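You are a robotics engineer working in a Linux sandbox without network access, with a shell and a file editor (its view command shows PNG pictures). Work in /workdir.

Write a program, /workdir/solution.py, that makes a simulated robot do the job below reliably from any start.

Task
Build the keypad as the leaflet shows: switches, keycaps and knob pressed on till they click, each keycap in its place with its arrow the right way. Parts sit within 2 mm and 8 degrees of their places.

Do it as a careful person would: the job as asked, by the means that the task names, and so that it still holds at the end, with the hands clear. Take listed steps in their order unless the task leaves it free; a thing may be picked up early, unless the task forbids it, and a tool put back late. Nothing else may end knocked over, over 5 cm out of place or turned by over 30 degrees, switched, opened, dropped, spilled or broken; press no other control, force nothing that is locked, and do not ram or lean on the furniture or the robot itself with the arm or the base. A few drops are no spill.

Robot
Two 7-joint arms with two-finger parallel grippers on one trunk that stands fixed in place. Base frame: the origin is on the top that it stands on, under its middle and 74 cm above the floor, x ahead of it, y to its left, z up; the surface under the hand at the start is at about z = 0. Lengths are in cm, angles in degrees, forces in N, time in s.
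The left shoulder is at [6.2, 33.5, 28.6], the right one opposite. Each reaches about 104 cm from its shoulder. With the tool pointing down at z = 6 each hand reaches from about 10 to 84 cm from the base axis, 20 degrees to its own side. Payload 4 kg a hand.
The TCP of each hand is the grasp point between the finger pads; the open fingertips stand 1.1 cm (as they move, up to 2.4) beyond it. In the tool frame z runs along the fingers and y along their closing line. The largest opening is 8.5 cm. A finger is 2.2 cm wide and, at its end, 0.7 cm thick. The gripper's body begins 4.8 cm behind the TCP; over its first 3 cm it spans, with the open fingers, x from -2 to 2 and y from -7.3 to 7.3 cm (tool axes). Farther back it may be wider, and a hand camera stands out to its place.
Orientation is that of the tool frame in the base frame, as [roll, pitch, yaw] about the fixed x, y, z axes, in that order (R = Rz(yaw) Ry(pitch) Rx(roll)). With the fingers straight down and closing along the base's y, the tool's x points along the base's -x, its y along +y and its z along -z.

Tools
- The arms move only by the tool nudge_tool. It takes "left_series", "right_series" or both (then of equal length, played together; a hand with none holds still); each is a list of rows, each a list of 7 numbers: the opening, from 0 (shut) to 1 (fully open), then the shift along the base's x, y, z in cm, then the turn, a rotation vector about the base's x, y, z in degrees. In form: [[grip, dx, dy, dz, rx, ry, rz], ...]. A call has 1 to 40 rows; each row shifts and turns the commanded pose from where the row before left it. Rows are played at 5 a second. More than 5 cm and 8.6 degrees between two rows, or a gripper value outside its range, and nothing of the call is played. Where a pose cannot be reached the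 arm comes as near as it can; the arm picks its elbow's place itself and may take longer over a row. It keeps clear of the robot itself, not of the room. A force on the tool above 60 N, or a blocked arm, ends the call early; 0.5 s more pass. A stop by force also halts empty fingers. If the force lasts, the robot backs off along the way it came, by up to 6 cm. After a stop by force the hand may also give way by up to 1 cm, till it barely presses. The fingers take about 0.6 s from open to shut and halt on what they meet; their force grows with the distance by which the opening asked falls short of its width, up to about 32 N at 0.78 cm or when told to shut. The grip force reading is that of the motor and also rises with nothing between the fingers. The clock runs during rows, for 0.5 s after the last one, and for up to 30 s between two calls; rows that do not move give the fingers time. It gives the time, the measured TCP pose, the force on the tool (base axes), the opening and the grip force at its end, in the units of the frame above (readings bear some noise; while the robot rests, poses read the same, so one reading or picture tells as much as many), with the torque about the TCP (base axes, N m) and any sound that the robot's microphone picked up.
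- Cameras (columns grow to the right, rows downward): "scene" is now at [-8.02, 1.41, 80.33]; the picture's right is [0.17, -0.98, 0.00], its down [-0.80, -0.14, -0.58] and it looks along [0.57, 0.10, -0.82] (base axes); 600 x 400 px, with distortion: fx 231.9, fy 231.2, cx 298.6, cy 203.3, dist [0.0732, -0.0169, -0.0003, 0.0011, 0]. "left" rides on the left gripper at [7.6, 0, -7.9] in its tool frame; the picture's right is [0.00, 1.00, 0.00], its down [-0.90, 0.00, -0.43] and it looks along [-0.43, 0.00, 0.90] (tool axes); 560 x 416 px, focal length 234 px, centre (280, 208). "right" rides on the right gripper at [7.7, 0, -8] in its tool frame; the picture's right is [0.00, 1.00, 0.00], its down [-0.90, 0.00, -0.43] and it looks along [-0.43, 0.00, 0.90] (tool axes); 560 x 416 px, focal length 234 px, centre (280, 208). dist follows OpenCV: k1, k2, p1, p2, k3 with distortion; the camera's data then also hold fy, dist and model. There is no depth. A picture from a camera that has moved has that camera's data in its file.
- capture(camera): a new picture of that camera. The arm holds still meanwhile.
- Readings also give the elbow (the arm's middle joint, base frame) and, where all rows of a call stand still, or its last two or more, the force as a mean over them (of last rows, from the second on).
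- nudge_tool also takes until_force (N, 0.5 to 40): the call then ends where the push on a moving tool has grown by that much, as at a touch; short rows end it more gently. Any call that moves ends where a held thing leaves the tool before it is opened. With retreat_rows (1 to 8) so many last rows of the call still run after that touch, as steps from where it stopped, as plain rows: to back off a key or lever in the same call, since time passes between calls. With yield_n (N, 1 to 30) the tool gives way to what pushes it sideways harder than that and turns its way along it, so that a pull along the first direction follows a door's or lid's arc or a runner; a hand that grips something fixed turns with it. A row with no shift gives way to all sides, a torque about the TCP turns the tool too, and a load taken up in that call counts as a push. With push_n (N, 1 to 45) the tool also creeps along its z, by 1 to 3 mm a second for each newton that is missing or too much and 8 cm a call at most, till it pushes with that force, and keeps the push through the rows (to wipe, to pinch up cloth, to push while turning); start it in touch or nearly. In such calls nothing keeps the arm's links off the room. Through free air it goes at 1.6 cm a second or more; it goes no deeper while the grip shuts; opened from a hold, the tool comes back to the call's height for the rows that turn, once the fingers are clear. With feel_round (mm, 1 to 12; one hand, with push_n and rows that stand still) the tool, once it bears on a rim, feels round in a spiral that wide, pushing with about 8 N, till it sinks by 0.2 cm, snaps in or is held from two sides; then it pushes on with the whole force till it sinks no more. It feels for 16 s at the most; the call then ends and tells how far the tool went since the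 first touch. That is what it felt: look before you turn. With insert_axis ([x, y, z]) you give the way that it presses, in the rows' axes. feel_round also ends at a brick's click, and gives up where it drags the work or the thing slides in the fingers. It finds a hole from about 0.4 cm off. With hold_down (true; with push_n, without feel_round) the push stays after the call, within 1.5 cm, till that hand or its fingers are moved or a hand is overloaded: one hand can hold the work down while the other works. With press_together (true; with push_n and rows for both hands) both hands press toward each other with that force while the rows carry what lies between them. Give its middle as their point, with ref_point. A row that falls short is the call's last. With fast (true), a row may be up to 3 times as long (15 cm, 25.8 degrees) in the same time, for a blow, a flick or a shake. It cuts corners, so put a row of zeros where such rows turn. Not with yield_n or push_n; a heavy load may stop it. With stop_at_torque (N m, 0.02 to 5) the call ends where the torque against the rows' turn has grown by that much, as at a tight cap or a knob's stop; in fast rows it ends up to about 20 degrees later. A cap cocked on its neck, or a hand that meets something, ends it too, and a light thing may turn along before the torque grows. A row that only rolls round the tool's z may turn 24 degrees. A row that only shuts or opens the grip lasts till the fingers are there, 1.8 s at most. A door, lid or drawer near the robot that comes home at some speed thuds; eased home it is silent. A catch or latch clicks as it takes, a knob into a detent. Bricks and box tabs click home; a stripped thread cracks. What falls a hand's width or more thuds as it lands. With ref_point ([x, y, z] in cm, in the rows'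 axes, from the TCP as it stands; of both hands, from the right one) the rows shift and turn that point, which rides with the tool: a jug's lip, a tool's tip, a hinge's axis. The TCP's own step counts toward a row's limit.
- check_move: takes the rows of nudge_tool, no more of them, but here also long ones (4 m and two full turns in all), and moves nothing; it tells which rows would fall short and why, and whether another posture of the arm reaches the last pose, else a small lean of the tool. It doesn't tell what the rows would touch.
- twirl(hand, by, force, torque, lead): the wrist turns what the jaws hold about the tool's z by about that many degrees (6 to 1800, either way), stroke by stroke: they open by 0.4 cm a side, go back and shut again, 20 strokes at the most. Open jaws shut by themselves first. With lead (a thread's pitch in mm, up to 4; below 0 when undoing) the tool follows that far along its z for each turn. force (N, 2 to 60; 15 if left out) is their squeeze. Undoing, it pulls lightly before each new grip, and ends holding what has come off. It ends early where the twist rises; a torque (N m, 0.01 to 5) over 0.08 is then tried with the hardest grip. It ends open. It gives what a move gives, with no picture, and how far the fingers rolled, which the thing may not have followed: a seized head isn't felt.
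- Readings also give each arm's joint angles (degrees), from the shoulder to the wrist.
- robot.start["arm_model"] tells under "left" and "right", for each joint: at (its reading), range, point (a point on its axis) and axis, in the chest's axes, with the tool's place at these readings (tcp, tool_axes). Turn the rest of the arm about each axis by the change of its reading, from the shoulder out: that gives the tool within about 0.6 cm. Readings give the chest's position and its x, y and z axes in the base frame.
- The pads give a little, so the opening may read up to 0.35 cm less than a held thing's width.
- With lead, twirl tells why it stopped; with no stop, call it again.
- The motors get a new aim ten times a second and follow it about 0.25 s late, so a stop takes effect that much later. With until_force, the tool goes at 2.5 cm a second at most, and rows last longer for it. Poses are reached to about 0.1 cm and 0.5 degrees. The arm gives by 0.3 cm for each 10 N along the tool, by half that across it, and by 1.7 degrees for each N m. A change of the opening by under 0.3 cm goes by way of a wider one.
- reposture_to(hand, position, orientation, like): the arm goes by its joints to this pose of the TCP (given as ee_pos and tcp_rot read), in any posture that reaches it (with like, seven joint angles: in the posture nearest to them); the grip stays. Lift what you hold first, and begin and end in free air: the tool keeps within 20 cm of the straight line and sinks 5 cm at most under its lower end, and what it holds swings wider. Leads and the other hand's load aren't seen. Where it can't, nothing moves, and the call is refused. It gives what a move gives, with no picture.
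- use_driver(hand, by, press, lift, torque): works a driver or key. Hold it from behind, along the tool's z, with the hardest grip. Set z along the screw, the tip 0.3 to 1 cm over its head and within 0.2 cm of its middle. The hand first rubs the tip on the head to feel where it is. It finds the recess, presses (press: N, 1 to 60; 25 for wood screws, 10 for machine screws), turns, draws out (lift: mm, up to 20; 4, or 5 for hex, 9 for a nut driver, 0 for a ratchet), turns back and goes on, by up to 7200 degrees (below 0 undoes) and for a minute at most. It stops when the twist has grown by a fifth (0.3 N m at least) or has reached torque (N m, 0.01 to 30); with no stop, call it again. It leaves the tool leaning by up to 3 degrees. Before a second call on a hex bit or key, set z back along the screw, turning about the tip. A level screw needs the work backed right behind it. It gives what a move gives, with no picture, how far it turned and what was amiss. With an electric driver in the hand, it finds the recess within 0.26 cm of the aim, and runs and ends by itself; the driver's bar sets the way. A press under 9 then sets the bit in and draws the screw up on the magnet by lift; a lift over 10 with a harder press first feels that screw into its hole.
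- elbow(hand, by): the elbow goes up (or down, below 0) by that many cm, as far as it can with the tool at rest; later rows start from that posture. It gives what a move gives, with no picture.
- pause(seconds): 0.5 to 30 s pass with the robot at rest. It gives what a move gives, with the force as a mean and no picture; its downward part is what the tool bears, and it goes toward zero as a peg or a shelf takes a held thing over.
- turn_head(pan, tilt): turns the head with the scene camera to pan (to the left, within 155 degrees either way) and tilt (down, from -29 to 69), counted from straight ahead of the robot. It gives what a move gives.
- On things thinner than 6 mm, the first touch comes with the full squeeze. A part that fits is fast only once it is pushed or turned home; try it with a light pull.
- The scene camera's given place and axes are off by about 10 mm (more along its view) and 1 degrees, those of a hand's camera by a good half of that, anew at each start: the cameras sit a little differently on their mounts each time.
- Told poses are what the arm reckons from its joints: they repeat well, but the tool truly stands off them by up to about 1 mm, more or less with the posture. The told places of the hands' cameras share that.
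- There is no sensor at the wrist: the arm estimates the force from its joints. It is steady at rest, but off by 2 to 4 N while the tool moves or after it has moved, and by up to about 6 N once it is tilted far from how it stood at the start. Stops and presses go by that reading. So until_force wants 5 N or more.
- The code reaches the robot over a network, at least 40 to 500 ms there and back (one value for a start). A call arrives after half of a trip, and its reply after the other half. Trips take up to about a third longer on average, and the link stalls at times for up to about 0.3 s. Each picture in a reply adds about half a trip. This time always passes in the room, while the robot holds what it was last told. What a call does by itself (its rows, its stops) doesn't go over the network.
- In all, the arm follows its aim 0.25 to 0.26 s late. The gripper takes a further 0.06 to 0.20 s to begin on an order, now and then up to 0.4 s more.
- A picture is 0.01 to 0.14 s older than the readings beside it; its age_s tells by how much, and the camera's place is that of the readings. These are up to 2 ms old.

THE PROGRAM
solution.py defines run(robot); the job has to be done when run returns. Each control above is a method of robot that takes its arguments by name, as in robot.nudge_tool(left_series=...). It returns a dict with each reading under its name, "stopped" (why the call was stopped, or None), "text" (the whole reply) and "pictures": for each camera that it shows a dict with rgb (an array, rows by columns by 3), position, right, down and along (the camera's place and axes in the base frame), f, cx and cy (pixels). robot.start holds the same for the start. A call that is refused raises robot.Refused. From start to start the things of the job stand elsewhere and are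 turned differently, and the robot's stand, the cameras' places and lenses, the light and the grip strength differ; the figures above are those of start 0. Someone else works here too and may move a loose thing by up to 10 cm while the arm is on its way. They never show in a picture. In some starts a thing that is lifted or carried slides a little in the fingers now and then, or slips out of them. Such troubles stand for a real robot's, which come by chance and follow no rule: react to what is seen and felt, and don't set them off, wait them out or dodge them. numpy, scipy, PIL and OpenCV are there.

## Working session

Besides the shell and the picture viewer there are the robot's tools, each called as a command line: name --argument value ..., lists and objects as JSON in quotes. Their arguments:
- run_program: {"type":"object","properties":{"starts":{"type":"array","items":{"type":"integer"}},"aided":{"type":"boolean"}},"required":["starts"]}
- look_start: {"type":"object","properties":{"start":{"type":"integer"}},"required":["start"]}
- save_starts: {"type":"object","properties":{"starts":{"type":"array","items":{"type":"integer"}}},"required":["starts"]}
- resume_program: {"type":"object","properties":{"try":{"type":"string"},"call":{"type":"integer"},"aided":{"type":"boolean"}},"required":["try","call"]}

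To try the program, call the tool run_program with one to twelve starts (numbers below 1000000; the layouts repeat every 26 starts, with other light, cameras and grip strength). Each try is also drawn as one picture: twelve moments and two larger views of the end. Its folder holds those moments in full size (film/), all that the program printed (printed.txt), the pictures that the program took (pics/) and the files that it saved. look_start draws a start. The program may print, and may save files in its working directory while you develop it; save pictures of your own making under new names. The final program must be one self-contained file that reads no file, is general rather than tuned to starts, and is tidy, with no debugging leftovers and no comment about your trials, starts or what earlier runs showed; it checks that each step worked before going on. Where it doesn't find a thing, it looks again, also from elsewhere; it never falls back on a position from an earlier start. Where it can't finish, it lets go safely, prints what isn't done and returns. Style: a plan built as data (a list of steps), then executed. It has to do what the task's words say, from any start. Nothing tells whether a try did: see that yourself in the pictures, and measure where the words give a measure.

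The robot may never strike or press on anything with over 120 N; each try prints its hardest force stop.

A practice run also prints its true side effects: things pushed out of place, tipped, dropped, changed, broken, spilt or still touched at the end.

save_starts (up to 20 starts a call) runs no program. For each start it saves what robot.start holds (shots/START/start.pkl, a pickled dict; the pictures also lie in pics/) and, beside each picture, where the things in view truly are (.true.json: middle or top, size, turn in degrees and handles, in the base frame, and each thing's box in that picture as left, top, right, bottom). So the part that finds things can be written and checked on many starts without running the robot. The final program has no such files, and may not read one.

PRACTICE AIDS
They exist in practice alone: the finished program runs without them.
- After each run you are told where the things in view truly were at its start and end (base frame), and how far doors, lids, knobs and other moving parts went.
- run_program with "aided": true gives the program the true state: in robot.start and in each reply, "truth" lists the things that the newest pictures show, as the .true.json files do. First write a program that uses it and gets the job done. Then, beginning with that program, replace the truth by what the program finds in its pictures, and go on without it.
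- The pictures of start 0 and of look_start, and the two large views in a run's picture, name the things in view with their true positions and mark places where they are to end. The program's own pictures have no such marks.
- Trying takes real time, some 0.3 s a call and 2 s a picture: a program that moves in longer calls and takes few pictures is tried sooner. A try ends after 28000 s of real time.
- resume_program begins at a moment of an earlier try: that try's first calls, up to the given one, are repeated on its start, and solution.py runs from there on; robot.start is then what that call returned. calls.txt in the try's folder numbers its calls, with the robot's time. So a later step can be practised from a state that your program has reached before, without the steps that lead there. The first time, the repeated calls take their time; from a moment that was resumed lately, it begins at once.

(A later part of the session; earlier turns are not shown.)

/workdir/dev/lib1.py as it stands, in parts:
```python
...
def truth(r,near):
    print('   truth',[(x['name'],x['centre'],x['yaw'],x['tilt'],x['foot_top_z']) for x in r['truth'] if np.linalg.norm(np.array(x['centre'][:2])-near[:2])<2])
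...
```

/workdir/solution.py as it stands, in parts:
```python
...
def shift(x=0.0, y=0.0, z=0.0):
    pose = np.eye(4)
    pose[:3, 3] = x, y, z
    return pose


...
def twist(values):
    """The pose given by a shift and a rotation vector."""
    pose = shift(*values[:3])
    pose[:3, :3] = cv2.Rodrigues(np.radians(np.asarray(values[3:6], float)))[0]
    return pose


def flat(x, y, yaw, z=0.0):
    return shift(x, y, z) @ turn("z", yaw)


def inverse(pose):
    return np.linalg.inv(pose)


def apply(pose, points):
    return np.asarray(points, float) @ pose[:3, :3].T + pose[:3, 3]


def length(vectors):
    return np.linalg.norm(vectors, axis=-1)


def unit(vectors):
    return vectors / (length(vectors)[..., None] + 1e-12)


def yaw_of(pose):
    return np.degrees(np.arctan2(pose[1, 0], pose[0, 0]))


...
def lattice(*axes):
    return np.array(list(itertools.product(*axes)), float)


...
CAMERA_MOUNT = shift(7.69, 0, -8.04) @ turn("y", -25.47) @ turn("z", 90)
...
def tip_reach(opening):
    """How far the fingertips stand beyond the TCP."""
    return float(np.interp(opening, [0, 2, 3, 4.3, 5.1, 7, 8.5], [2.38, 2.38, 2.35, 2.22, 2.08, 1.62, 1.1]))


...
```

run_program --starts '[41,42,43,44,45,46,47,48,49,50,51]' --aided true

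```text
start 41: the program ran to its end; ended at 152 s after 73 calls; force stops 0; side effects: none; picture: runs/013_start41/film.png
truly, at the start (base frame, cm): keypad case middle [20.0, 12.7, 1.9], turned -165.0 degrees; key switch middle [35.0, 45.8, 1.0], turned 119.0 degrees; blue keycap middle [25.0, -31.8, 0.6], turned 27.0 degrees; key switch middle [20.7, 30.0, 1.8], turned -90.0 degrees; green keycap middle [17.8, -11.2, 0.6], turned -107.0 degrees; key switch middle [20.7, 25.8, 1.8], turned -90.0 degrees; orange keycap middle [19.0, -23.7, 0.6], turned -58.0 degrees; key switch middle [31.4, 34.8, 1.0], turned 99.0 degrees; purple keycap middle [27.4, -27.1, 0.6], turned -2.0 degrees; key switch middle [24.9, 30.0, 1.8], turned -90.0 degrees; teal keycap middle [25.6, -18.9, 0.6], turned 6.0 degrees; key switch middle [30.5, 22.2, 1.0], turned 46.0 degrees; red keycap middle [32.9, -10.6, 0.6], turned 70.0 degrees; copper knob middle [23.9, -11.1, 0.9], turned -122.0 degrees; leaflet middle [51.8, -0.8, 13.3], turned -105.0 degrees; red pencil middle [59.3, 69.8, 8.0], turned 179.0 degrees
truly, at the end (base frame, cm): keypad case middle [20.0, 12.7, 1.9], turned -165.0 degrees; key switch middle [35.0, 45.8, 1.0], turned 119.0 degrees; blue keycap middle [25.0, -31.8, 0.6], turned 27.0 degrees; key switch middle [20.7, 30.0, 1.8], turned -90.0 degrees; green keycap middle [17.8, -11.2, 0.6], turned -107.0 degrees; key switch middle [20.7, 25.8, 1.8], turned -90.0 degrees; orange keycap middle [19.0, -23.7, 0.6], turned -58.0 degrees; key switch middle [31.4, 34.8, 1.0], turned 99.0 degrees; purple keycap middle [27.4, -27.1, 0.6], turned -2.0 degrees; key switch middle [24.9, 30.0, 1.8], turned -90.0 degrees; teal keycap middle [25.6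, -18.9, 0.6], turned 6.0 degrees; key switch middle [30.5, 22.2, 1.0], turned 46.0 degrees; red keycap middle [32.9, -10.6, 0.6], turned 70.0 degrees; copper knob middle [23.9, -11.1, 0.9], turned -122.0 degrees; leaflet middle [51.8, -0.8, 13.3], turned -105.0 degrees
151.6 129.18607687950134

start 42: the program ran to its end; ended at 141 s after 76 calls; force stops 0; side effects: none; picture: runs/013_start42/film.png
truly, at the start (base frame, cm): keypad case middle [50.1, 3.2, 1.9], turned -46.0 degrees; key switch middle [69.0, -19.3, 1.0], turned 46.0 degrees; blue keycap middle [14.8, 17.4, 0.6], turned 27.0 degrees; key switch middle [59.2, -11.4, 1.0], turned -163.0 degrees; green keycap middle [32.9, 5.5, 0.6], turned -37.0 degrees; key switch middle [65.0, -8.8, 1.0], turned 110.0 degrees; orange keycap middle [17.5, 33.0, 0.6], turned -158.0 degrees; key switch middle [48.5, -33.5, 1.0], turned 63.0 degrees; purple keycap middle [21.5, 26.5, 0.6], turned -40.0 degrees; key switch middle [54.3, -32.5, 1.0], turned 21.0 degrees; teal keycap middle [27.5, 16.9, 0.6], turned 45.0 degrees; key switch middle [55.5, -23.8, 0.8], turned 96.0 degrees; red keycap middle [36.9, 13.3, 0.6], turned 151.0 degrees; copper knob middle [24.4, 8.6, 0.9], turned 55.0 degrees; leaflet middle [25.4, -15.4, 13.3], turned 143.0 degrees
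truly, at the end (base frame, cm): keypad case middle [50.1, 3.2, 1.9], turned -46.0 degrees; key switch middle [69.0, -19.3, 1.0], turned 46.0 degrees; blue keycap middle [14.8, 17.4, 0.6], turned 27.0 degrees; key switch middle [59.2, -11.4, 1.0], turned -163.0 degrees; green keycap middle [32.9, 5.5, 0.6], turned -37.0 degrees; key switch middle [65.0, -8.8, 1.0], turned 110.0 degrees; orange keycap middle [17.5, 33.0, 0.6], turned -158.0 degrees; key switch middle [48.5, -33.5, 1.0], turned 63.0 degrees; purple keycap middle [21.5, 26.5, 0.6], turned -40.0 degrees; teal keycap middle [27.5, 16.9, 0.6], turned 45.0 degrees; key switch middle [55.5, -23.8, 0.8], turned 96.0 degrees; red keycap middle [36.9, 13.3, 0.6], turned 151.0 degrees; copper knob middle [24.4, 8.6, 0.9], turned 55.0 degrees; leaflet middle [25.4, -15.4, 13.3], turned 143.0 degrees
140.9 130.8719232082367

start 43: the program ran to its end; ended at 121 s after 72 calls; force stops 0; side effects: none; picture: runs/013_start43/film.png
truly, at the start (base frame, cm): keypad case middle [50.3, 6.2, 1.9], turned 34.0 degrees; key switch middle [75.3, -15.4, 1.0], turned -35.0 degrees; blue keycap middle [13.6, 16.7, 0.6], turned 65.0 degrees; key switch middle [56.5, -6.1, 1.0], turned -6.0 degrees; green keycap middle [32.9, 23.8, 0.6], turned 75.0 degrees; key switch middle [42.9, -13.6, 1.0], turned -109.0 degrees; orange keycap middle [5.2, 16.6, 0.6], turned -43.0 degrees; key switch middle [63.1, -27.7, 1.8], turned 135.0 degrees; purple keycap middle [25.4, 16.7, 0.6], turned -21.0 degrees; key switch middle [48.8, -34.5, 1.0], turned -109.0 degrees; teal keycap middle [21.2, 4.0, 0.6], turned 60.0 degrees; key switch middle [52.2, -17.5, 1.0], turned -170.0 degrees; red keycap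 middle [26.0, 0.4, 0.6], turned -25.0 degrees; copper knob middle [39.9, 12.9, 0.9], turned -176.0 degrees; leaflet middle [23.8, -23.1, 13.3], turned 139.0 degrees
truly, at the end (base frame, cm): keypad case middle [50.3, 6.2, 1.9], turned 34.0 degrees; key switch middle [75.3, -15.4, 1.0], turned -35.0 degrees; blue keycap middle [13.6, 16.7, 0.6], turned 65.0 degrees; key switch middle [56.5, -6.1, 1.0], turned -6.0 degrees; green keycap middle [32.9, 23.8, 0.6], turned 75.0 degrees; key switch middle [42.9, -13.6, 1.0], turned -109.0 degrees; orange keycap middle [5.2, 16.6, 0.6], turned -43.0 degrees; key switch middle [63.1, -27.7, 1.8], turned 135.0 degrees; purple keycap middle [25.4, 16.7, 0.6], turned -21.0 degrees; key switch middle [48.8, -34.5, 1.0], turned -109.0 degrees; teal keycap middle [21.2, 4.0, 0.6], turned 60.0 degrees; key switch middle [52.2, -17.5, 1.0], turned -170.0 degrees; red keycap middle [26.0, 0.4, 0.6], turned -25.0 degrees; copper knob middle [39.9, 12.9, 0.9], turned -176.0 degrees; leaflet middle [23.8, -23.1, 13.3], turned 139.0 degrees
121.1 112.55390548706055

start 44: the program ran to its end; ended at 108 s after 68 calls; force stops 0; side effects: none; picture: runs/013_start44/film.png
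truly, at the start (base frame, cm): keypad case middle [52.9, 0.6, 1.9], turned -69.0 degrees; key switch middle [68.3, -22.4, 1.0], turned 68.0 degrees; blue keycap middle [36.7, 13.7, 0.6], turned -143.0 degrees; key switch middle [59.4, -29.2, 1.0], turned 156.0 degrees; green keycap middle [53.8, 23.5, 0.6], turned 152.0 degrees; key switch middle [65.0, -16.3, 1.0], turned -93.0 degrees; orange keycap middle [33.9, 28.7, 0.6], turned -90.0 degrees; key switch middle [33.0, -32.8, 1.0], turned -94.0 degrees; purple keycap middle [55.2, 33.9, 0.6], turned 154.0 degrees; key switch middle [45.1, -30.0, 1.8], turned 90.0 degrees; teal keycap middle [58.2, 29.0, 0.6], turned -12.0 degrees; key switch middle [45.1, -25.8, 1.8], turned 90.0 degrees; red keycap middle [46.9, 20.0, 0.6], turned 106.0 degrees; copper knob middle [35.4, 6.4, 0.9], turned 61.0 degrees; leaflet middle [18.5, -0.7, 13.3], turned 92.0 degrees
truly, at the end (base frame, cm): keypad case middle [52.9, 0.6, 1.9], turned -69.0 degrees; key switch middle [68.3, -22.4, 1.0], turned 68.0 degrees; blue keycap middle [36.7, 13.7, 0.6], turned -143.0 degrees; green keycap middle [53.8, 23.5, 0.6], turned 152.0 degrees; key switch middle [65.0, -16.3, 1.0], turned -93.0 degrees; orange keycap middle [33.9, 28.7, 0.6], turned -90.0 degrees; key switch middle [33.0, -32.8, 1.0], turned -94.0 degrees; purple keycap middle [55.2, 33.9, 0.6], turned 154.0 degrees; key switch middle [45.1, -30.0, 1.8], turned 90.0 degrees; teal keycap middle [58.2, 29.0, 0.6], turned -12.0 degrees; key switch middle [45.1, -25.8, 1.8], turned 90.0 degrees; red keycap middle [46.9, 20.0, 0.6], turned 106.0 degrees; copper knob middle [35.4, 6.4, 0.9], turned 61.0 degrees; leaflet middle [18.5, -0.7, 13.3], turned 92.0 degrees
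107.4 99.29285383224487

start 45: the program ran to its end; ended at 125 s after 69 calls; force stops 0; side effects: none; picture: runs/013_start45/film.png
truly, at the start (base frame, cm): keypad case middle [44.8, 7.3, 1.9], turned -135.0 degrees; key switch middle [69.2, -7.4, 1.0], turned 133.0 degrees; blue keycap middle [11.0, 14.0, 0.6], turned 74.0 degrees; key switch middle [63.1, -21.7, 1.8], turned 135.0 degrees; green keycap middle [25.7, 11.6, 0.6], turned -127.0 degrees; key switch middle [59.6, -10.7, 1.0], turned 49.0 degrees; orange keycap middle [10.4, 23.2, 0.6], turned 113.0 degrees; key switch middle [59.1, -38.7, 1.0], turned -38.0 degrees; purple keycap middle [14.3, 34.3, 0.6], turned 4.0 degrees; key switch middle [60.2, -24.7, 1.8], turned 135.0 degrees; teal keycap middle [29.3, 20.4, 0.6], turned -67.0 degrees; key switch middle [54.1, -25.1, 1.0], turned 89.0 degrees; red keycap middle [23.7, 5.1, 0.6], turned -146.0 degrees; copper knob middle [32.6, 12.8, 0.9], turned -167.0 degrees; leaflet middle [25.9, -16.2, 13.3], turned 133.0 degrees
truly, at the end (base frame, cm): keypad case middle [44.8, 7.3, 1.9], turned -135.0 degrees; key switch middle [69.2, -7.4, 1.0], turned 133.0 degrees; blue keycap middle [11.0, 14.0, 0.6], turned 74.0 degrees; key switch middle [63.1, -21.7, 1.8], turned 135.0 degrees; green keycap middle [25.7, 11.6, 0.6], turned -127.0 degrees; key switch middle [59.6, -10.7, 1.0], turned 49.0 degrees; orange keycap middle [10.4, 23.2, 0.6], turned 113.0 degrees; key switch middle [59.1, -38.7, 1.0], turned -38.0 degrees; purple keycap middle [14.3, 34.3, 0.6], turned 4.0 degrees; key switch middle [60.2, -24.7, 1.8], turned 135.0 degrees; teal keycap middle [29.3, 20.4, 0.6], turned -67.0 degrees; key switch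 middle [54.1, -25.1, 1.0], turned 89.0 degrees; red keycap middle [23.7, 5.1, 0.6], turned -146.0 degrees; copper knob middle [32.6, 12.8, 0.9], turned -167.0 degrees; leaflet middle [25.9, -16.2, 13.3], turned 133.0 degrees
no view purplekeycap [14.3, 34.3, 0.6]
124.9 128.082692861557

start 46: the program ran to its end; ended at 129 s after 72 calls; force stops 0; side effects: none; picture: runs/013_start46/film.png
truly, at the start (base frame, cm): keypad case middle [57.6, 14.6, 1.9], turned -112.0 degrees; key switch middle [76.5, 31.0, 1.0], turned -45.0 degrees; blue keycap middle [37.2, 10.9, 0.6], turned 32.0 degrees; key switch middle [77.0, 22.8, 1.0], turned 119.0 degrees; green keycap middle [26.1, 13.7, 0.6], turned 136.0 degrees; key switch middle [61.4, 29.4, 1.0], turned 129.0 degrees; orange keycap middle [20.2, 23.2, 0.6], turned -168.0 degrees; key switch middle [89.2, 10.1, 1.8], turned -180.0 degrees; purple keycap middle [14.9, 16.9, 0.6], turned 163.0 degrees; key switch middle [85.0, 10.1, 1.8], turned -180.0 degrees; teal keycap middle [36.2, 15.6, 0.6], turned 15.0 degrees; key switch middle [70.4, -2.4, 1.0], turned -134.0 degrees; red keycap middle [29.2, 21.7, 0.6], turned 121.0 degrees; copper knob middle [41.1, 24.4, 0.9], turned 15.0 degrees; leaflet middle [42.6, -11.9, 13.3], turned 177.0 degrees
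truly, at the end (base frame, cm): keypad case middle [57.6, 14.6, 1.9], turned -112.0 degrees; blue keycap middle [37.2, 10.9, 0.6], turned 32.0 degrees; green keycap middle [26.1, 13.7, 0.6], turned 136.0 degrees; key switch middle [61.4, 29.4, 1.0], turned 129.0 degrees; orange keycap middle [20.2, 23.2, 0.6], turned -168.0 degrees; purple keycap middle [14.9, 16.9, 0.6], turned 163.0 degrees; key switch middle [85.0, 10.1, 1.8], turned -180.0 degrees; teal keycap middle [36.2, 15.6, 0.6], turned 15.0 degrees; key switch middle [70.4, -2.4, 1.0], turned -134.0 degrees; red keycap middle [29.2, 21.7, 0.6], turned 121.0 degrees; copper knob middle [41.1, 24.4, 0.9], turned 15.0 degrees; leaflet middle [42.6, -11.9, 13.3], turned 177.0 degrees
128.7 132.8298420906067

start 47: the program ran to its end; ended at 157 s after 79 calls; force stops 0; side effects: none; picture: runs/013_start47/film.png
truly, at the start (base frame, cm): keypad case middle [46.5, -24.5, 1.9], turned -18.0 degrees; key switch middle [20.8, -14.3, 1.8], turned 0.0 degrees; blue keycap middle [80.7, -6.6, 0.6], turned -179.0 degrees; key switch middle [25.0, -14.3, 1.8], turned 0.0 degrees; green keycap middle [75.6, -22.5, 0.6], turned 16.0 degrees; key switch middle [32.5, -16.7, 0.9], turned 13.0 degrees; orange keycap middle [76.9, -17.2, 0.6], turned -84.0 degrees; key switch middle [21.4, -7.0, 1.0], turned 58.0 degrees; purple keycap middle [78.8, -13.0, 0.6], turned 31.0 degrees; key switch middle [41.1, -13.8, 1.0], turned 39.0 degrees; teal keycap middle [74.3, -26.3, 0.6], turned -90.0 degrees; key switch middle [37.0, -8.9, 1.0], turned 44.0 degrees; red keycap middle [63.2, -12.3, 0.6], turned 27.0 degrees; copper knob middle [65.6, -18.2, 0.9], turned 31.0 degrees; leaflet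 middle [60.1, 12.2, 13.3], turned 7.0 degrees
truly, at the end (base frame, cm): keypad case middle [46.5, -24.5, 1.9], turned -18.0 degrees; key switch middle [20.8, -14.3, 1.8], turned 0.0 degrees; blue keycap middle [80.7, -6.6, 0.6], turned -179.0 degrees; key switch middle [25.0, -14.3, 1.8], turned 0.0 degrees; green keycap middle [75.6, -22.5, 0.6], turned 16.0 degrees; key switch middle [32.5, -16.7, 0.9], turned 13.0 degrees; orange keycap middle [76.9, -17.2, 0.6], turned -84.0 degrees; key switch middle [21.4, -7.0, 1.0], turned 58.0 degrees; purple keycap middle [78.8, -13.0, 0.6], turned 31.0 degrees; key switch middle [41.1, -13.8, 1.0], turned 39.0 degrees; teal keycap middle [74.3, -26.3, 0.6], turned -90.0 degrees; key switch middle [37.0, -8.9, 1.0], turned 44.0 degrees; red keycap middle [63.2, -12.3, 0.6], turned 27.0 degrees; copper knob middle [65.6, -18.2, 0.9], turned 31.0 degrees; leaflet middle [60.1, 12.2, 13.3], turned 7.0 degrees
156.1 141.72456049919128

start 48: the program ran to its end; ended at 128 s after 76 calls; force stops 0; side effects: none; picture: runs/013_start48/film.png
truly, at the start (base frame, cm): keypad case middle [49.0, 2.2, 1.9], turned 40.0 degrees; key switch middle [35.5, -31.9, 1.0], turned 166.0 degrees; blue keycap middle [32.2, 40.4, 0.6], turned 92.0 degrees; key switch middle [30.8, -32.0, 1.0], turned 98.0 degrees; green keycap middle [47.2, 19.7, 0.6], turned 155.0 degrees; key switch middle [46.9, -18.2, 0.8], turned -111.0 degrees; orange keycap middle [41.4, 48.5, 0.6], turned 175.0 degrees; key switch middle [44.5, -43.2, 1.0], turned 117.0 degrees; purple keycap middle [60.7, 32.7, 0.6], turned 96.0 degrees; key switch middle [40.1, -25.0, 1.8], turned 90.0 degrees; teal keycap middle [29.5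, 31.9, 0.6], turned -46.0 degrees; key switch middle [40.1, -20.8, 1.8], turned 90.0 degrees; red keycap middle [35.4, 19.0, 0.6], turned -159.0 degrees; copper knob middle [42.1, 16.1, 0.9], turned 3.0 degrees; leaflet middle [16.8, -1.0, 13.3], turned 91.0 degrees
truly, at the end (base frame, cm): keypad case middle [49.0, 2.2, 1.9], turned 40.0 degrees; key switch middle [35.5, -31.9, 1.0], turned 166.0 degrees; blue keycap middle [32.2, 40.4, 0.6], turned 92.0 degrees; key switch middle [30.8, -32.0, 1.0], turned 98.0 degrees; green keycap middle [47.2, 19.7, 0.6], turned 155.0 degrees; key switch middle [46.9, -18.2, 0.8], turned -111.0 degrees; orange keycap middle [41.4, 48.5, 0.6], turned 175.0 degrees; key switch middle [44.5, -43.2, 1.0], turned 117.0 degrees; purple keycap middle [60.7, 32.7, 0.6], turned 96.0 degrees; key switch middle [40.1, -25.0, 1.8], turned 90.0 degrees; teal keycap middle [29.5, 31.9, 0.6], turned -46.0 degrees; key switch middle [40.1, -20.8, 1.8], turned 90.0 degrees; red keycap middle [35.4, 19.0, 0.6], turned -159.0 degrees; copper knob middle [42.1, 16.1, 0.9], turned 3.0 degrees; leaflet middle [16.8, -1.0, 13.3], turned 91.0 degrees
128.0 132.86158227920532

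start 49: the program ran to its end; ended at 137 s after 78 calls; force stops 0; side effects: none; picture: runs/013_start49/film.png
truly, at the start (base frame, cm): keypad case middle [51.3, 3.1, 1.9], turned -115.0 degrees; key switch middle [66.1, -24.7, 1.8], turned 135.0 degrees; blue keycap middle [20.9, 22.0, 0.6], turned -127.0 degrees; key switch middle [73.7, -17.0, 1.0], turned -6.0 degrees; green keycap middle [41.4, 22.9, 0.6], turned 99.0 degrees; key switch middle [60.0, -1.6, 1.0], turned -127.0 degrees; orange keycap middle [4.3, 13.7, 0.6], turned 103.0 degrees; key switch middle [71.4, -30.9, 1.0], turned 60.0 degrees; purple keycap middle [12.8, 22.5, 0.6], turned 19.0 degrees; key switch middle [59.7, -10.7, 1.0], turned 155.0 degrees; teal keycap middle [24.5, 28.2, 0.6], turned 82.0 degrees; key switch middle [50.7, -21.1, 1.0], turned 42.0 degrees; red keycap middle [19.5, 7.7, 0.6], turned 125.0 degrees; copper knob middle [41.4, 9.5, 0.9], turned 116.0 degrees; leaflet middle [25.1, -21.4, 13.3], turned 145.0 degrees
truly, at the end (base frame, cm): keypad case middle [51.3, 3.1, 1.9], turned -115.0 degrees; blue keycap middle [20.9, 22.0, 0.6], turned -127.0 degrees; green keycap middle [41.4, 22.9, 0.6], turned 99.0 degrees; key switch middle [60.0, -1.6, 1.0], turned -127.0 degrees; orange keycap middle [4.3, 13.7, 0.6], turned 103.0 degrees; key switch middle [71.4, -30.9, 1.0], turned 60.0 degrees; purple keycap middle [12.8, 22.5, 0.6], turned 19.0 degrees; key switch middle [59.7, -10.7, 1.0], turned 155.0 degrees; teal keycap middle [24.5, 28.2, 0.6], turned 82.0 degrees; key switch middle [50.7, -21.1, 1.0], turned 42.0 degrees; red keycap middle [19.5, 7.7, 0.6], turned 125.0 degrees; copper knob middle [41.4, 9.5, 0.9],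 turned 116.0 degrees; leaflet middle [25.1, -21.4, 13.3], turned 145.0 degrees
136.7 129.57640075683594

start 50: the program ran to its end; ended at 129 s after 69 calls; force stops 0; side effects: none; picture: runs/013_start50/film.png
truly, at the start (base frame, cm): keypad case middle [51.5, 1.1, 1.9], turned -137.0 degrees; key switch middle [66.4, -15.1, 1.0], turned -27.0 degrees; blue keycap middle [18.6, 20.4, 0.6], turned -57.0 degrees; key switch middle [63.1, -21.7, 1.8], turned 135.0 degrees; green keycap middle [33.5, 19.7, 0.6], turned 158.0 degrees; key switch middle [55.6, -13.8, 1.0], turned 39.0 degrees; orange keycap middle [11.0, 17.7, 0.6], turned 141.0 degrees; key switch middle [52.5, -25.7, 1.0], turned 52.0 degrees; purple keycap middle [10.7, 26.6, 0.6], turned 56.0 degrees; key switch middle [54.0, -17.5, 1.0], turned -98.0 degrees; teal keycap middle [25.7, 33.2, 0.6], turned 31.0 degrees; key switch middle [48.0, -14.1, 1.0], turned -82.0 degrees; red keycap middle [25.7, 15.9, 0.6], turned 98.0 degrees; copper knob middle [39.8, 8.1, 0.9], turned 123.0 degrees; leaflet middle [26.4, -23.2, 13.3], turned 122.0 degrees
truly, at the end (base frame, cm): keypad case middle [51.5, 1.1, 1.9], turned -137.0 degrees; key switch middle [66.4, -15.1, 1.0], turned -27.0 degrees; blue keycap middle [18.6, 20.4, 0.6], turned -57.0 degrees; key switch middle [63.1, -21.7, 1.8], turned 135.0 degrees; green keycap middle [33.5, 19.7, 0.6], turned 158.0 degrees; key switch middle [55.6, -13.8, 1.0], turned 39.0 degrees; orange keycap middle [11.0, 17.7, 0.6], turned 141.0 degrees; key switch middle [52.5, -25.7, 1.0], turned 52.0 degrees; purple keycap middle [10.7, 26.6, 0.6], turned 56.0 degrees; key switch middle [54.0, -17.5, 1.0], turned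 -98.0 degrees; teal keycap middle [25.7, 33.2, 0.6], turned 31.0 degrees; key switch middle [48.0, -14.1, 1.0], turned -82.0 degrees; red keycap middle [25.7, 15.9, 0.6], turned 98.0 degrees; copper knob middle [39.8, 8.1, 0.9], turned 123.0 degrees; leaflet middle [26.4, -23.2, 13.3], turned 122.0 degrees
no view purplekeycap [10.7, 26.6, 0.6]
127.9 117.492600440979

start 51: the program ran to its end; ended at 106 s after 71 calls; force stops 0; side effects: none; picture: runs/013_start51/film.png
truly, at the start (base frame, cm): keypad case middle [62.9, -4.8, 1.9], turned -31.0 degrees; key switch middle [55.2, -25.0, 1.0], turned 39.0 degrees; blue keycap middle [34.5, 26.5, 0.6], turned -155.0 degrees; key switch middle [53.9, -18.4, 1.0], turned -43.0 degrees; green keycap middle [41.7, 11.9, 0.6], turned 18.0 degrees; key switch middle [58.6, -20.5, 1.0], turned -113.0 degrees; orange keycap middle [37.1, 42.7, 0.6], turned -119.0 degrees; key switch middle [38.7, -24.7, 1.0], turned -29.0 degrees; purple keycap middle [59.8, 40.8, 0.6], turned -110.0 degrees; key switch middle [45.1, -30.0, 1.8], turned 90.0 degrees; teal keycap middle [40.5, 35.6, 0.6], turned -65.0 degrees; key switch middle [45.1, -25.8, 1.8], turned 90.0 degrees; red keycap middle [43.0, 23.0, 0.6], turned 154.0 degrees; copper knob middle [53.1, 7.6, 0.9], turned 54.0 degrees; leaflet middle [20.3, -4.4, 13.3], turned 102.0 degrees
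truly, at the end (base frame, cm): keypad case middle [62.9, -4.8, 1.9], turned -31.0 degrees; key switch middle [55.2, -25.0, 1.0], turned 39.0 degrees; blue keycap middle [34.5, 26.5, 0.6], turned -155.0 degrees; key switch middle [53.9, -18.4, 1.0], turned -43.0 degrees; green keycap middle [41.7, 11.9, 0.6], turned 18.0 degrees; key switch middle [58.6, -20.5, 1.0], turned -113.0 degrees; orange keycap middle [37.1, 42.7, 0.6], turned -119.0 degrees; key switch middle [38.7, -24.7, 1.0], turned -29.0 degrees; purple keycap middle [59.8, 40.8, 0.6], turned -110.0 degrees; key switch middle [45.1, -30.0, 1.8], turned 90.0 degrees; teal keycap middle [40.5, 35.6, 0.6], turned -65.0 degrees; key switch middle [45.1, -25.8, 1.8], turned 90.0 degrees; red keycap middle [43.0, 23.0, 0.6], turned 154.0 degrees; copper knob middle [53.1, 7.6, 0.9], turned 54.0 degrees; leaflet middle [20.3, -4.4, 13.3], turned 102.0 degrees
106.4 113.35363483428955
```

```bash
cd /workdir
cp solution.py dev/collect_solution.py
cat > src/40_shapes.py <<'E'

# ---------------------------------------------------------------- what the things look like

BLACK, CREAM, RED, WHITE = (50, 50, 52), (190, 185, 170), (160, 50, 50), (215, 215, 215)
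METAL, BOARD, WALNUT, BEECH = (185, 187, 192), (35, 50, 38), (115, 80, 62), (195, 160, 110)


@dataclass(eq=False)
class Face:
    corners: np.ndarray
    colour: np.ndarray
    level: float

    def __post_init__(self):
        self.normal = unit(np.cross(*np.diff(self.corners[:3], axis=0)))


def rectangle(width, depth=None, x=0.0, y=0.0):
    return np.array([(1, 1), (-1, 1), (-1, -1), (1, -1)]) * (width / 2, (depth or width) / 2) + (x, y)


def circle(width, x=0.0, y=0.0, sides=10):
    angles = np.arange(sides) * 2 * np.pi / sides
    return np.column_stack([np.cos(angles), np.sin(angles)]) * width / 2 + (x, y)


def raised(outline, z):
    return np.column_stack([outline, np.full(len(outline), z)])


def decal(outline, z, colour, level=None):
    return [Face(raised(outline, z), np.array(colour, float), z if level is None else level)]


def prism(outline, bottom, top, colour, taper=1.0, flank=None):
    lower, upper = raised(outline, bottom), raised(outline * taper, top)
    colour, level = np.array(colour, float), (bottom + top) / 2
    flank = colour if flank is None else np.array(flank, float)
    sides = [Face(np.array([lower[i - 1], lower[i], upper[i], upper[i - 1]]), flank, level) for i in range(len(lower))]
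    return sides + [Face(lower[::-1], colour, level), Face(upper, colour, level)]


PLATE_TOP, TRAY_TOP = 2.2, 1.6
HOLES = [-8.65 + 2.5 * i for i in range(6)]
SHAFT = 8.05
POCKETS = lattice((-4.2, 0, 4.2), (-2.1, 2.1))
CASE = (prism(rectangle(23, 5.4), 0, PLATE_TOP, WALNUT, flank=BLACK) + decal(rectangle(21.4, 5.2), PLATE_TOP, METAL)
        + [face for x in HOLES for face in decal(rectangle(1.44, x=x), PLATE_TOP, BOARD)])
TRAY = prism(rectangle(13.6, 7.6), 0, TRAY_TOP, BEECH) + [
    face for x, y in POCKETS for face in decal(rectangle(1.5, x=x, y=y), TRAY_TOP, (95, 75, 50))]
E
cat > src/50_vision.py <<'E'

# ---------------------------------------------------------------- pictures

def smooth(image, sigma):
    return cv2.GaussianBlur(image, (0, 0), sigma).reshape(image.shape)


def finger_hulls(opening):
    """Corners, in the tool frame, of convex bodies round the fingers and their links."""
    tip, gap = tip_reach(opening), opening / 2
    pad = np.vstack([lattice((-1.15, 1.15), (gap, gap + 0.85), [tip + 0.05]),
                     lattice((-1.15, 1.15), (gap, gap + 1.7), [tip - 4.0])])
    links = np.vstack([lattice((-2, 2), (gap - 0.1, gap + 3.0), [tip - 3.8]), lattice((-2, 2), (0, 7.3), [-6.5])])
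    palm = lattice((-2, 3.6), (-4, 4), (-5.2, -7))
    return [pad, pad * (1, -1, 1), links, links * (1, -1, 1), palm]


class View:
    """A picture and the camera that took it; mounts holds each camera's correction."""

    def __init__(self, camera, picture, mounts, opening=None):
        self.camera, self.picture, self.mounts, self.opening = camera, picture, mounts, opening
        self.rgb = np.asarray(picture["rgb"], np.float32)
        self.told = shift(*picture["position"])
        axes = np.column_stack([picture["right"], picture["down"], picture["along"]])
        self.told[:3, :3] = Rotation.from_matrix(axes).as_matrix()

    @property
    def pose(self):
        return self.told @ self.mounts[self.camera]

    def project(self, points, pose=None):
        local = apply(inverse(self.pose if pose is None else pose), points)
        rays = local[..., :2] / np.maximum(local[..., 2:], 0.05)
        spread = np.minimum((rays ** 2).sum(-1, keepdims=True), 3)
        lens = self.picture
        k1, k2 = lens.get("dist", (0, 0))[:2]
        rays = rays * (1 + k1 * spread + k2 * spread ** 2)
        return rays * (lens["f"], lens.get("fy", lens["f"])) + (lens["cx"] - 0.5, lens["cy"] - 0.5)

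    def clear(self, hulls=()):
        """Which pixels are hidden neither by the hand's own fingers nor by the hulls."""
        mask = np.ones(self.rgb.shape[:2], np.float32)
        own = [] if self.opening is None else finger_hulls(self.opening)
        for hull in [apply(self.told @ inverse(CAMERA_MOUNT), hull) for hull in own] + list(hulls):
            if apply(inverse(self.pose), hull)[:, 2].max() > 1:
                cv2.fillConvexPoly(mask, cv2.convexHull(np.clip(self.project(hull), -3e4, 3e4).astype(np.int32)), 0)
        return mask


class Patch:
    """A piece of a picture, laid flat on the xy plane of a frame with step cm to the pixel."""

    def __init__(self, view, frame, half, step, hulls=(), detail=4.0):
        self.frame, self.step, self.detail = frame, step, detail
        self.middle = np.ceil(np.broadcast_to(half, 2) / step)
        self.eye = apply(inverse(frame), view.pose[:3, 3])
        cells = np.stack(np.meshgrid(*[np.arange(2 * count + 1) for count in self.middle]), -1)
        pixels = np.clip(view.project(self.place(cells)), -9, 9999).astype(np.float32)
        grain = length(self.eye) / view.picture["f"] / step
        source = smooth(view.rgb, 0.45 / grain) if grain < 0.8 else view.rgb
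        self.blur = max(0.6, 0.8 * grain)
        self.image = cv2.remap(source, pixels, None, cv2.INTER_CUBIC, borderMode=cv2.BORDER_REPLICATE)
        self.valid = (cv2.remap(view.clear(hulls), pixels, None, cv2.INTER_LINEAR) > 0.99)[..., None].astype(np.float32)
        self.support = smooth(self.valid, detail) + 1e-4
        self.ground = np.median(self.image[self.valid[..., 0] > 0], 0) if self.valid.any() else np.zeros(3, np.float32)

    def place(self, cells):
        """Where pixels of the patch lie in the base frame."""
        return ((np.asarray(cells) - self.middle) * self.step) @ self.frame[:3, :2].T + self.frame[:3, 3]

    def project(self, points):
        local = apply(inverse(self.frame), points)
        depth = self.eye[2] / np.maximum(self.eye[2] - local[..., 2:], 0.5)
        return (self.eye[:2] + (local[..., :2] - self.eye[:2]) * depth) / self.step + self.middle

    def outlines(self, figure, pose):
        """The faces of a figure that look at the camera, from back to front, with outline and shaded colour."""
        eye = apply(self.frame, self.eye)
        pieces = [(shape, pose @ offset) for shape, offset in figure]
        seen = []
        for shape, place in pieces[:1] + sorted(pieces[1:], key=lambda piece: -length(piece[1][:3, 3] - eye)):
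            local = apply(inverse(place), eye)
            faces = sorted((face for face in shape if face.normal @ (local - face.corners[0]) > 0),
                           key=lambda face: -abs(face.level - local[2]))
            corners = self.project(apply(place, np.vstack([face.corners for face in faces])))
            for face, outline in zip(faces, np.split(corners, np.cumsum([len(face.corners) for face in faces]))):
                seen.append((face, outline, face.colour * (0.65 + 0.35 * (place[2, :3] @ face.normal))))
        return seen

    def draw(self, outlines, inks, ground, fine):
        canvas = np.empty((self.image.shape[0] * fine, self.image.shape[1] * fine, len(ground)), np.uint8)
        cv2.rectangle(canvas, (0, 0), canvas.shape[1::-1], np.asarray(ground, float).tolist(), -1)
        for outline, ink in zip(outlines, inks):
            corners = np.round(((outline + 0.5) * fine - 0.5) * 16).astype(np.int32)
            cv2.fillConvexPoly(canvas, corners, np.asarray(ink, float).tolist(), shift=4)
        return canvas

    def paint(self, outlines, colours, ground, fine=4):
        canvas = self.draw(outlines, colours, ground, fine)
        return smooth(cv2.resize(canvas, self.image.shape[1::-1], interpolation=cv2.INTER_AREA).astype(np.float32),
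                      self.blur)

    def sharpen(self, image, share=1.0):
        """Takes out slow changes, as those of light and shade."""
        return (image - share * smooth(image * self.valid, self.detail) / self.support) * self.valid

    def match(self, figure, poses):
        """Shifts each pose within the plane to where the figure looks most like the picture; the best come first."""
        image = self.sharpen(self.image)
        energy = (image ** 2).sum(2)
        found = []
        for pose in poses:
            _, outlines, colours = zip(*self.outlines(figure, pose))
            corners = np.vstack(outlines)
            low = np.maximum(corners.min(0) - self.detail, 0).astype(int)
            crop = tuple(slice(a, int(b + self.detail + 2)) for a, b in zip(low, corners.max(0)))[::-1]
            window = (smooth(self.draw(outlines, [[255]] * len(outlines), [0], 1)[crop], 1.5) > 20).astype(np.float32)
            model = self.paint(outlines, colours, self.ground, 2)[crop]
            model = (model - smooth(model, self.detail)) * window
            power = np.maximum(cv2.matchTemplate(energy, window, cv2.TM_CCORR), 0) + 0.1 * (model ** 2).sum()
            score = cv2.matchTemplate(image, model, cv2.TM_CCORR) / np.sqrt(power * (model ** 2).sum())
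            _, best, _, cell = cv2.minMaxLoc(score)
            found.append((best, shift(*(self.place(cell) - self.place(low))) @ pose))
        return sorted(found, key=lambda item: -item[0])
E
cat > dev/off.py <<'E'
import glob,pickle,sys,time
for f in sorted(glob.glob('/workdir/src/*.py')): exec(compile(open(f).read(),f,'exec'))
np.set_printoptions(precision=3,suppress=True,linewidth=170)
cv2.setNumThreads(1)
RUNS={int(d.split('start')[1]):d for d in glob.glob('/workdir/runs/01[123]_start*')}
def nomounts(): return {c:np.eye(4) for c in ('left','right','scene')}
def load(f,mounts):
    r,l=pickle.load(open(f,'rb')); cam=list(r['pictures'])[0]
    v=View(cam,r['pictures'][cam],mounts,l.get(cam+'_opening')); v.truth=r.get('truth',[]); v.reading=l; v.file=f
    return v
def views(s,tag,mounts): return [load(f,mounts) for f in sorted(glob.glob(f'{RUNS[s]}/cap*_{tag}.pkl'))]
def thing(v,name): return [x for x in v.truth if name in x['name']]
def tpose(x,z=0): return flat(x['centre'][0],x['centre'][1],x['yaw'],z)
def wrap(a,p=360): return (a+p/2)%p-p/2
def sheet(ims,cols,out='/workdir/dev/g.png',scale=1):
    h=max(i.shape[0] for i in ims); w=max(i.shape[1] for i in ims)
    ims=[np.pad(np.clip(i,0,255).astype(np.uint8),((0,h-i.shape[0]),(0,w-i.shape[1]),(0,0))) for i in ims]
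    while len(ims)%cols: ims.append(ims[0]*0)
    im=np.vstack([np.hstack(ims[i:i+cols]) for i in range(0,len(ims),cols)])
    cv2.imwrite(out,cv2.resize(im[:,:,::-1],None,fx=scale,fy=scale,interpolation=cv2.INTER_CUBIC if scale>1 else cv2.INTER_AREA))
I4=np.eye(4)
E
cat > dev/t1.py <<'E'
from off import *
ims=[]
m=nomounts(); m['right']=twist(np.load('dev/ba0.npy')[6:])
for f in sorted(glob.glob('runs/005_start22/cap00[0-4].pkl'))+sorted(glob.glob('runs/008_start22/cap*.pkl'))[1:2]:
    v=load(f,m); im=255*(v.rgb/255)**.6; c=v.clear(); im[cv2.morphologyEx(c,cv2.MORPH_GRADIENT,np.ones((2,2)))>0]=(255,255,0); ims.append(im[180:])
sheet(ims,2,scale=1.3)
v=views(27,'scene',m)[0]; print(v.truth[1], {k:x for k,x in v.picture.items() if k!='rgb'})
for s in sorted(RUNS):
    v=views(s,'scene',nomounts())[0]; t=time.time()
    p=Patch(v,shift(45,0,2.2),(55,65),0.3)
    r=p.match([(CASE,I4)],[flat(45,0,a) for a in range(0,360,4)]); T=tpose(thing(v,'case')[0])
    wrong=[x[0] for x in r if length(x[1][:2,3]-r[0][1][:2,3])>8]; flip=[x[0] for x in r if abs(wrap(yaw_of(x[1])-yaw_of(r[0][1])))>90]
    p=Patch(v,shift(45,0,1.6),(55,65),0.3)
    q=p.match([(TRAY,I4)],[flat(45,0,a) for a in range(0,180,5)]); w2=[x[0] for x in q if length(x[1][:2,3]-q[0][1][:2,3])>8]
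    print(s,'%.2f wrong %.2f flip %.2f'%(r[0][0],wrong[0],flip[0]),(r[0][1][:2,3]-T[:2,3]).round(1),round(wrap(yaw_of(r[0][1])-yaw_of(T))),'tray %.2f %.2f'%(q[0][0],w2[0]),q[0][1][:2,3].round(),round(yaw_of(q[0][1])),round(time.time()-t,1))
E
export PYTHONPATH=dev; python dev/t1.py
```

```text
Traceback (most recent call last):
  File "/workdir/dev/t1.py", line 1, in <module>
    from off import *
  File "/workdir/dev/off.py", line 2, in <module>
    for f in sorted(glob.glob('/workdir/src/*.py')): exec(compile(open(f).read(),f,'exec'))
                                                     ~~~~^^^^^^^^^^^^^^^^^^^^^^^^^^^^^^^^^^
  File "/workdir/src/10_base.py", line 8, in <module>
    import cv2
ModuleNotFoundError: No module named 'cv2'
```

View /workdir/dev/g.png

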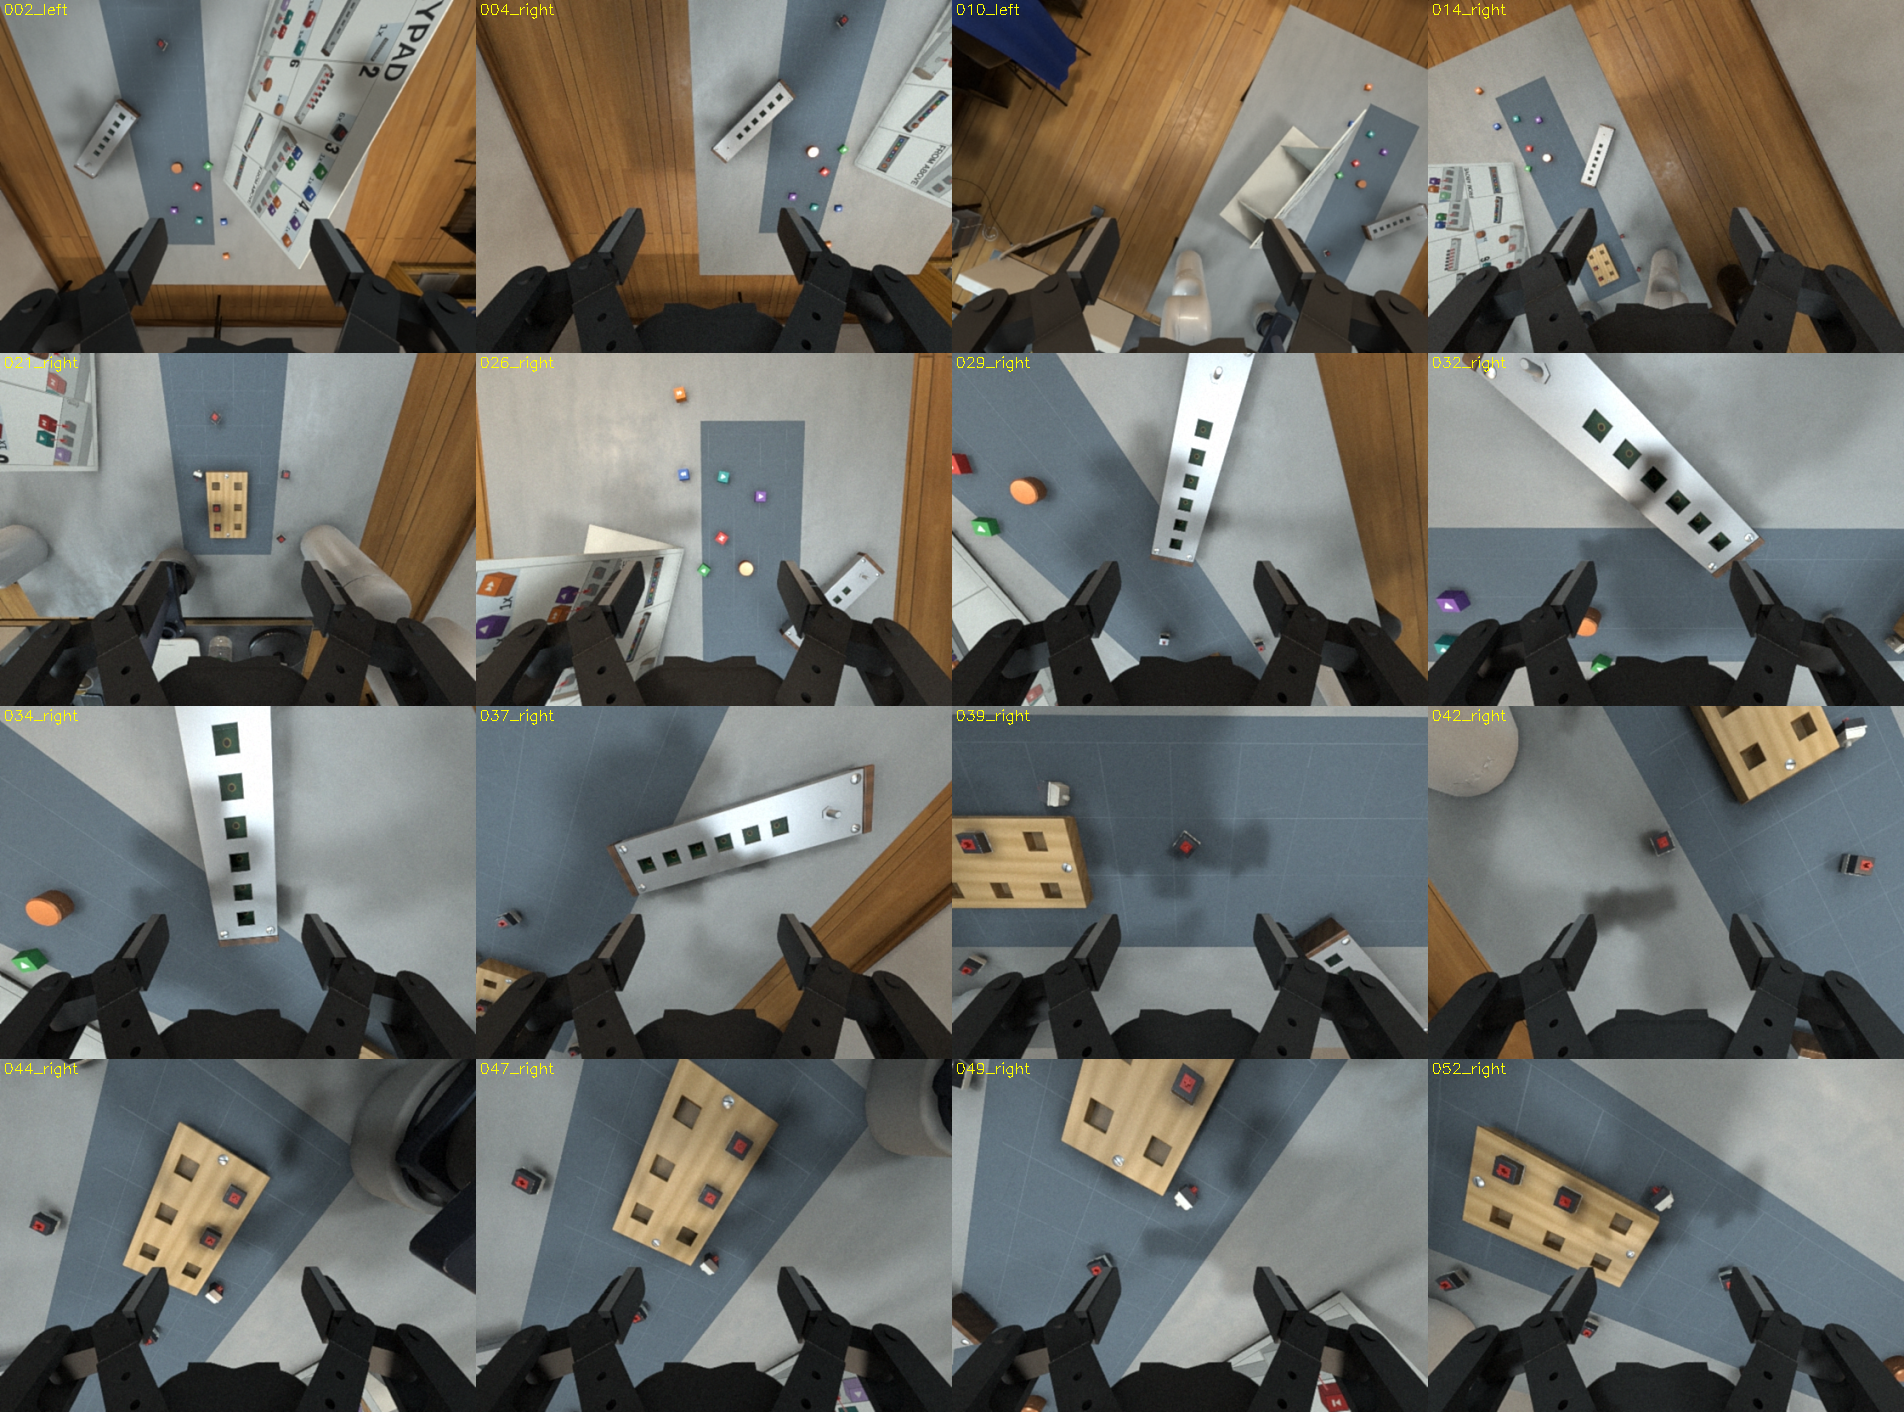

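```bash
cd /workdir && python dev/t1.py
```

```text
{'name': 'key switch', 'centre': [20.7, 44.2, 1.8], 'size': [1.6, 1.6, 2.0], 'yaw': -90.0, 'tilt': 0, 'foot_top_z': [0.8, 2.8]} {'position': array([-8.58,  0.01, 79.62]), 'right': array([ 0.001, -1.   ,  0.   ]), 'down': array([-0.866, -0.001, -0.5  ]), 'along': array([ 0.5  ,  0.001, -0.866]), 'f': 306.6, 'cx': 298.6, 'cy': 203.3, 'fy': 305.6, 'dist': array([ 0.073, -0.017, -0.   ,  0.001,  0.   ]), 'model': 'radial', 'age_s': 0.078}
26 0.74 wrong 0.46 flip 0.67 [ 1.  -2.7] 1 tray 0.84 0.37 [ 63. -33.] 135 2.1
27 0.87 wrong 0.42 flip 0.72 [-2.1  1.3] -1 tray 0.78 0.34 [21. 42.] 90 2.1
28 0.84 wrong 0.46 flip 0.69 [0.2 1.2] -1 tray 0.76 0.35 [ 20. -18.] 45 2.0
29 0.78 wrong 0.44 flip 0.70 [1.3 0.5] -1 tray 0.64 0.34 [ 27. -12.] 0 2.1
30 0.79 wrong 0.45 flip 0.67 [-1. -1.] -2 tray 0.84 0.34 [ 54. -17.] 135 2.1
31 0.87 wrong 0.49 flip 0.71 [0.9 0.2] -1 tray 0.81 0.35 [ 43. -35.] 90 2.1
32 0.83 wrong 0.51 flip 0.70 [-2.2  1.7] -1 tray 0.72 0.37 [ 17. -17.] 45 2.0
33 0.79 wrong 0.47 flip 0.70 [ 3.1 -2.9] -2 tray 0.83 0.41 [ 45. -38.] 90 2.2
34 0.81 wrong 0.47 flip 0.72 [ 0.7 -0.5] -1 tray 0.79 0.38 [ 42. -26.] 90 2.5
35 0.77 wrong 0.45 flip 0.67 [1.7 1.2] 1 tray 0.76 0.33 [25. 32.] 90 2.4
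36 0.75 wrong 0.48 flip 0.68 [-3.2  2.2] -2 tray 0.76 0.36 [ 57. -20.] 135 2.4
37 0.83 wrong 0.49 flip 0.71 [0.5 1.6] 2 tray 0.83 0.37 [ 62. -21.] 135 2.4
38 0.79 wrong 0.48 flip 0.72 [ 1.5 -2.6] -2 tray 0.80 0.37 [ 64. -27.] 135 2.4
39 0.79 wrong 0.44 flip 0.66 [-1.4  1.3] 0 tray 0.71 0.37 [ 14. -11.] 0 2.4
40 0.76 wrong 0.43 flip 0.68 [ 2.8 -0.6] -1 tray 0.75 0.39 [ 27. -13.] 0 2.4
41 0.83 wrong 0.44 flip 0.68 [-0.2 -0.1] 1 tray 0.78 0.40 [23. 30.] 90 2.2
42 0.78 wrong 0.44 flip 0.66 [-1.5  0.7] 2 tray 0.81 0.34 [ 60. -22.] 135 2.1
43 0.82 wrong 0.48 flip 0.71 [1.  1.9] 2 tray 0.84 0.33 [ 63. -21.] 135 2.4
44 0.84 wrong 0.47 flip 0.75 [0.5 0.3] 1 tray 0.87 0.38 [ 47. -30.] 90 2.4
45 0.82 wrong 0.47 flip 0.71 [0.2 1.7] -1 tray 0.81 0.32 [ 63. -22.] 135 2.7
46 0.80 wrong 0.45 flip 0.72 [-2.4 -1.1] 0 tray 0.80 0.36 [82. 11.] 0 2.7
47 0.84 wrong 0.46 flip 0.69 [ 0.  -0.1] -2 tray 0.74 0.35 [ 25. -12.] 0 3.1
48 0.80 wrong 0.50 flip 0.70 [-1.9  2. ] 0 tray 0.77 0.34 [ 41. -22.] 90 3.2
49 0.81 wrong 0.46 flip 0.68 [-3.  -0.1] -1 tray 0.81 0.36 [ 58. -23.] 135 2.8
50 0.79 wrong 0.44 flip 0.68 [-1.4 -2.6] 1 tray 0.84 0.33 [ 60. -26.] 135 2.5
51 0.83 wrong 0.49 flip 0.67 [ 1.3 -0.9] -1 tray 0.90 0.35 [ 48. -31.] 90 2.4
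```

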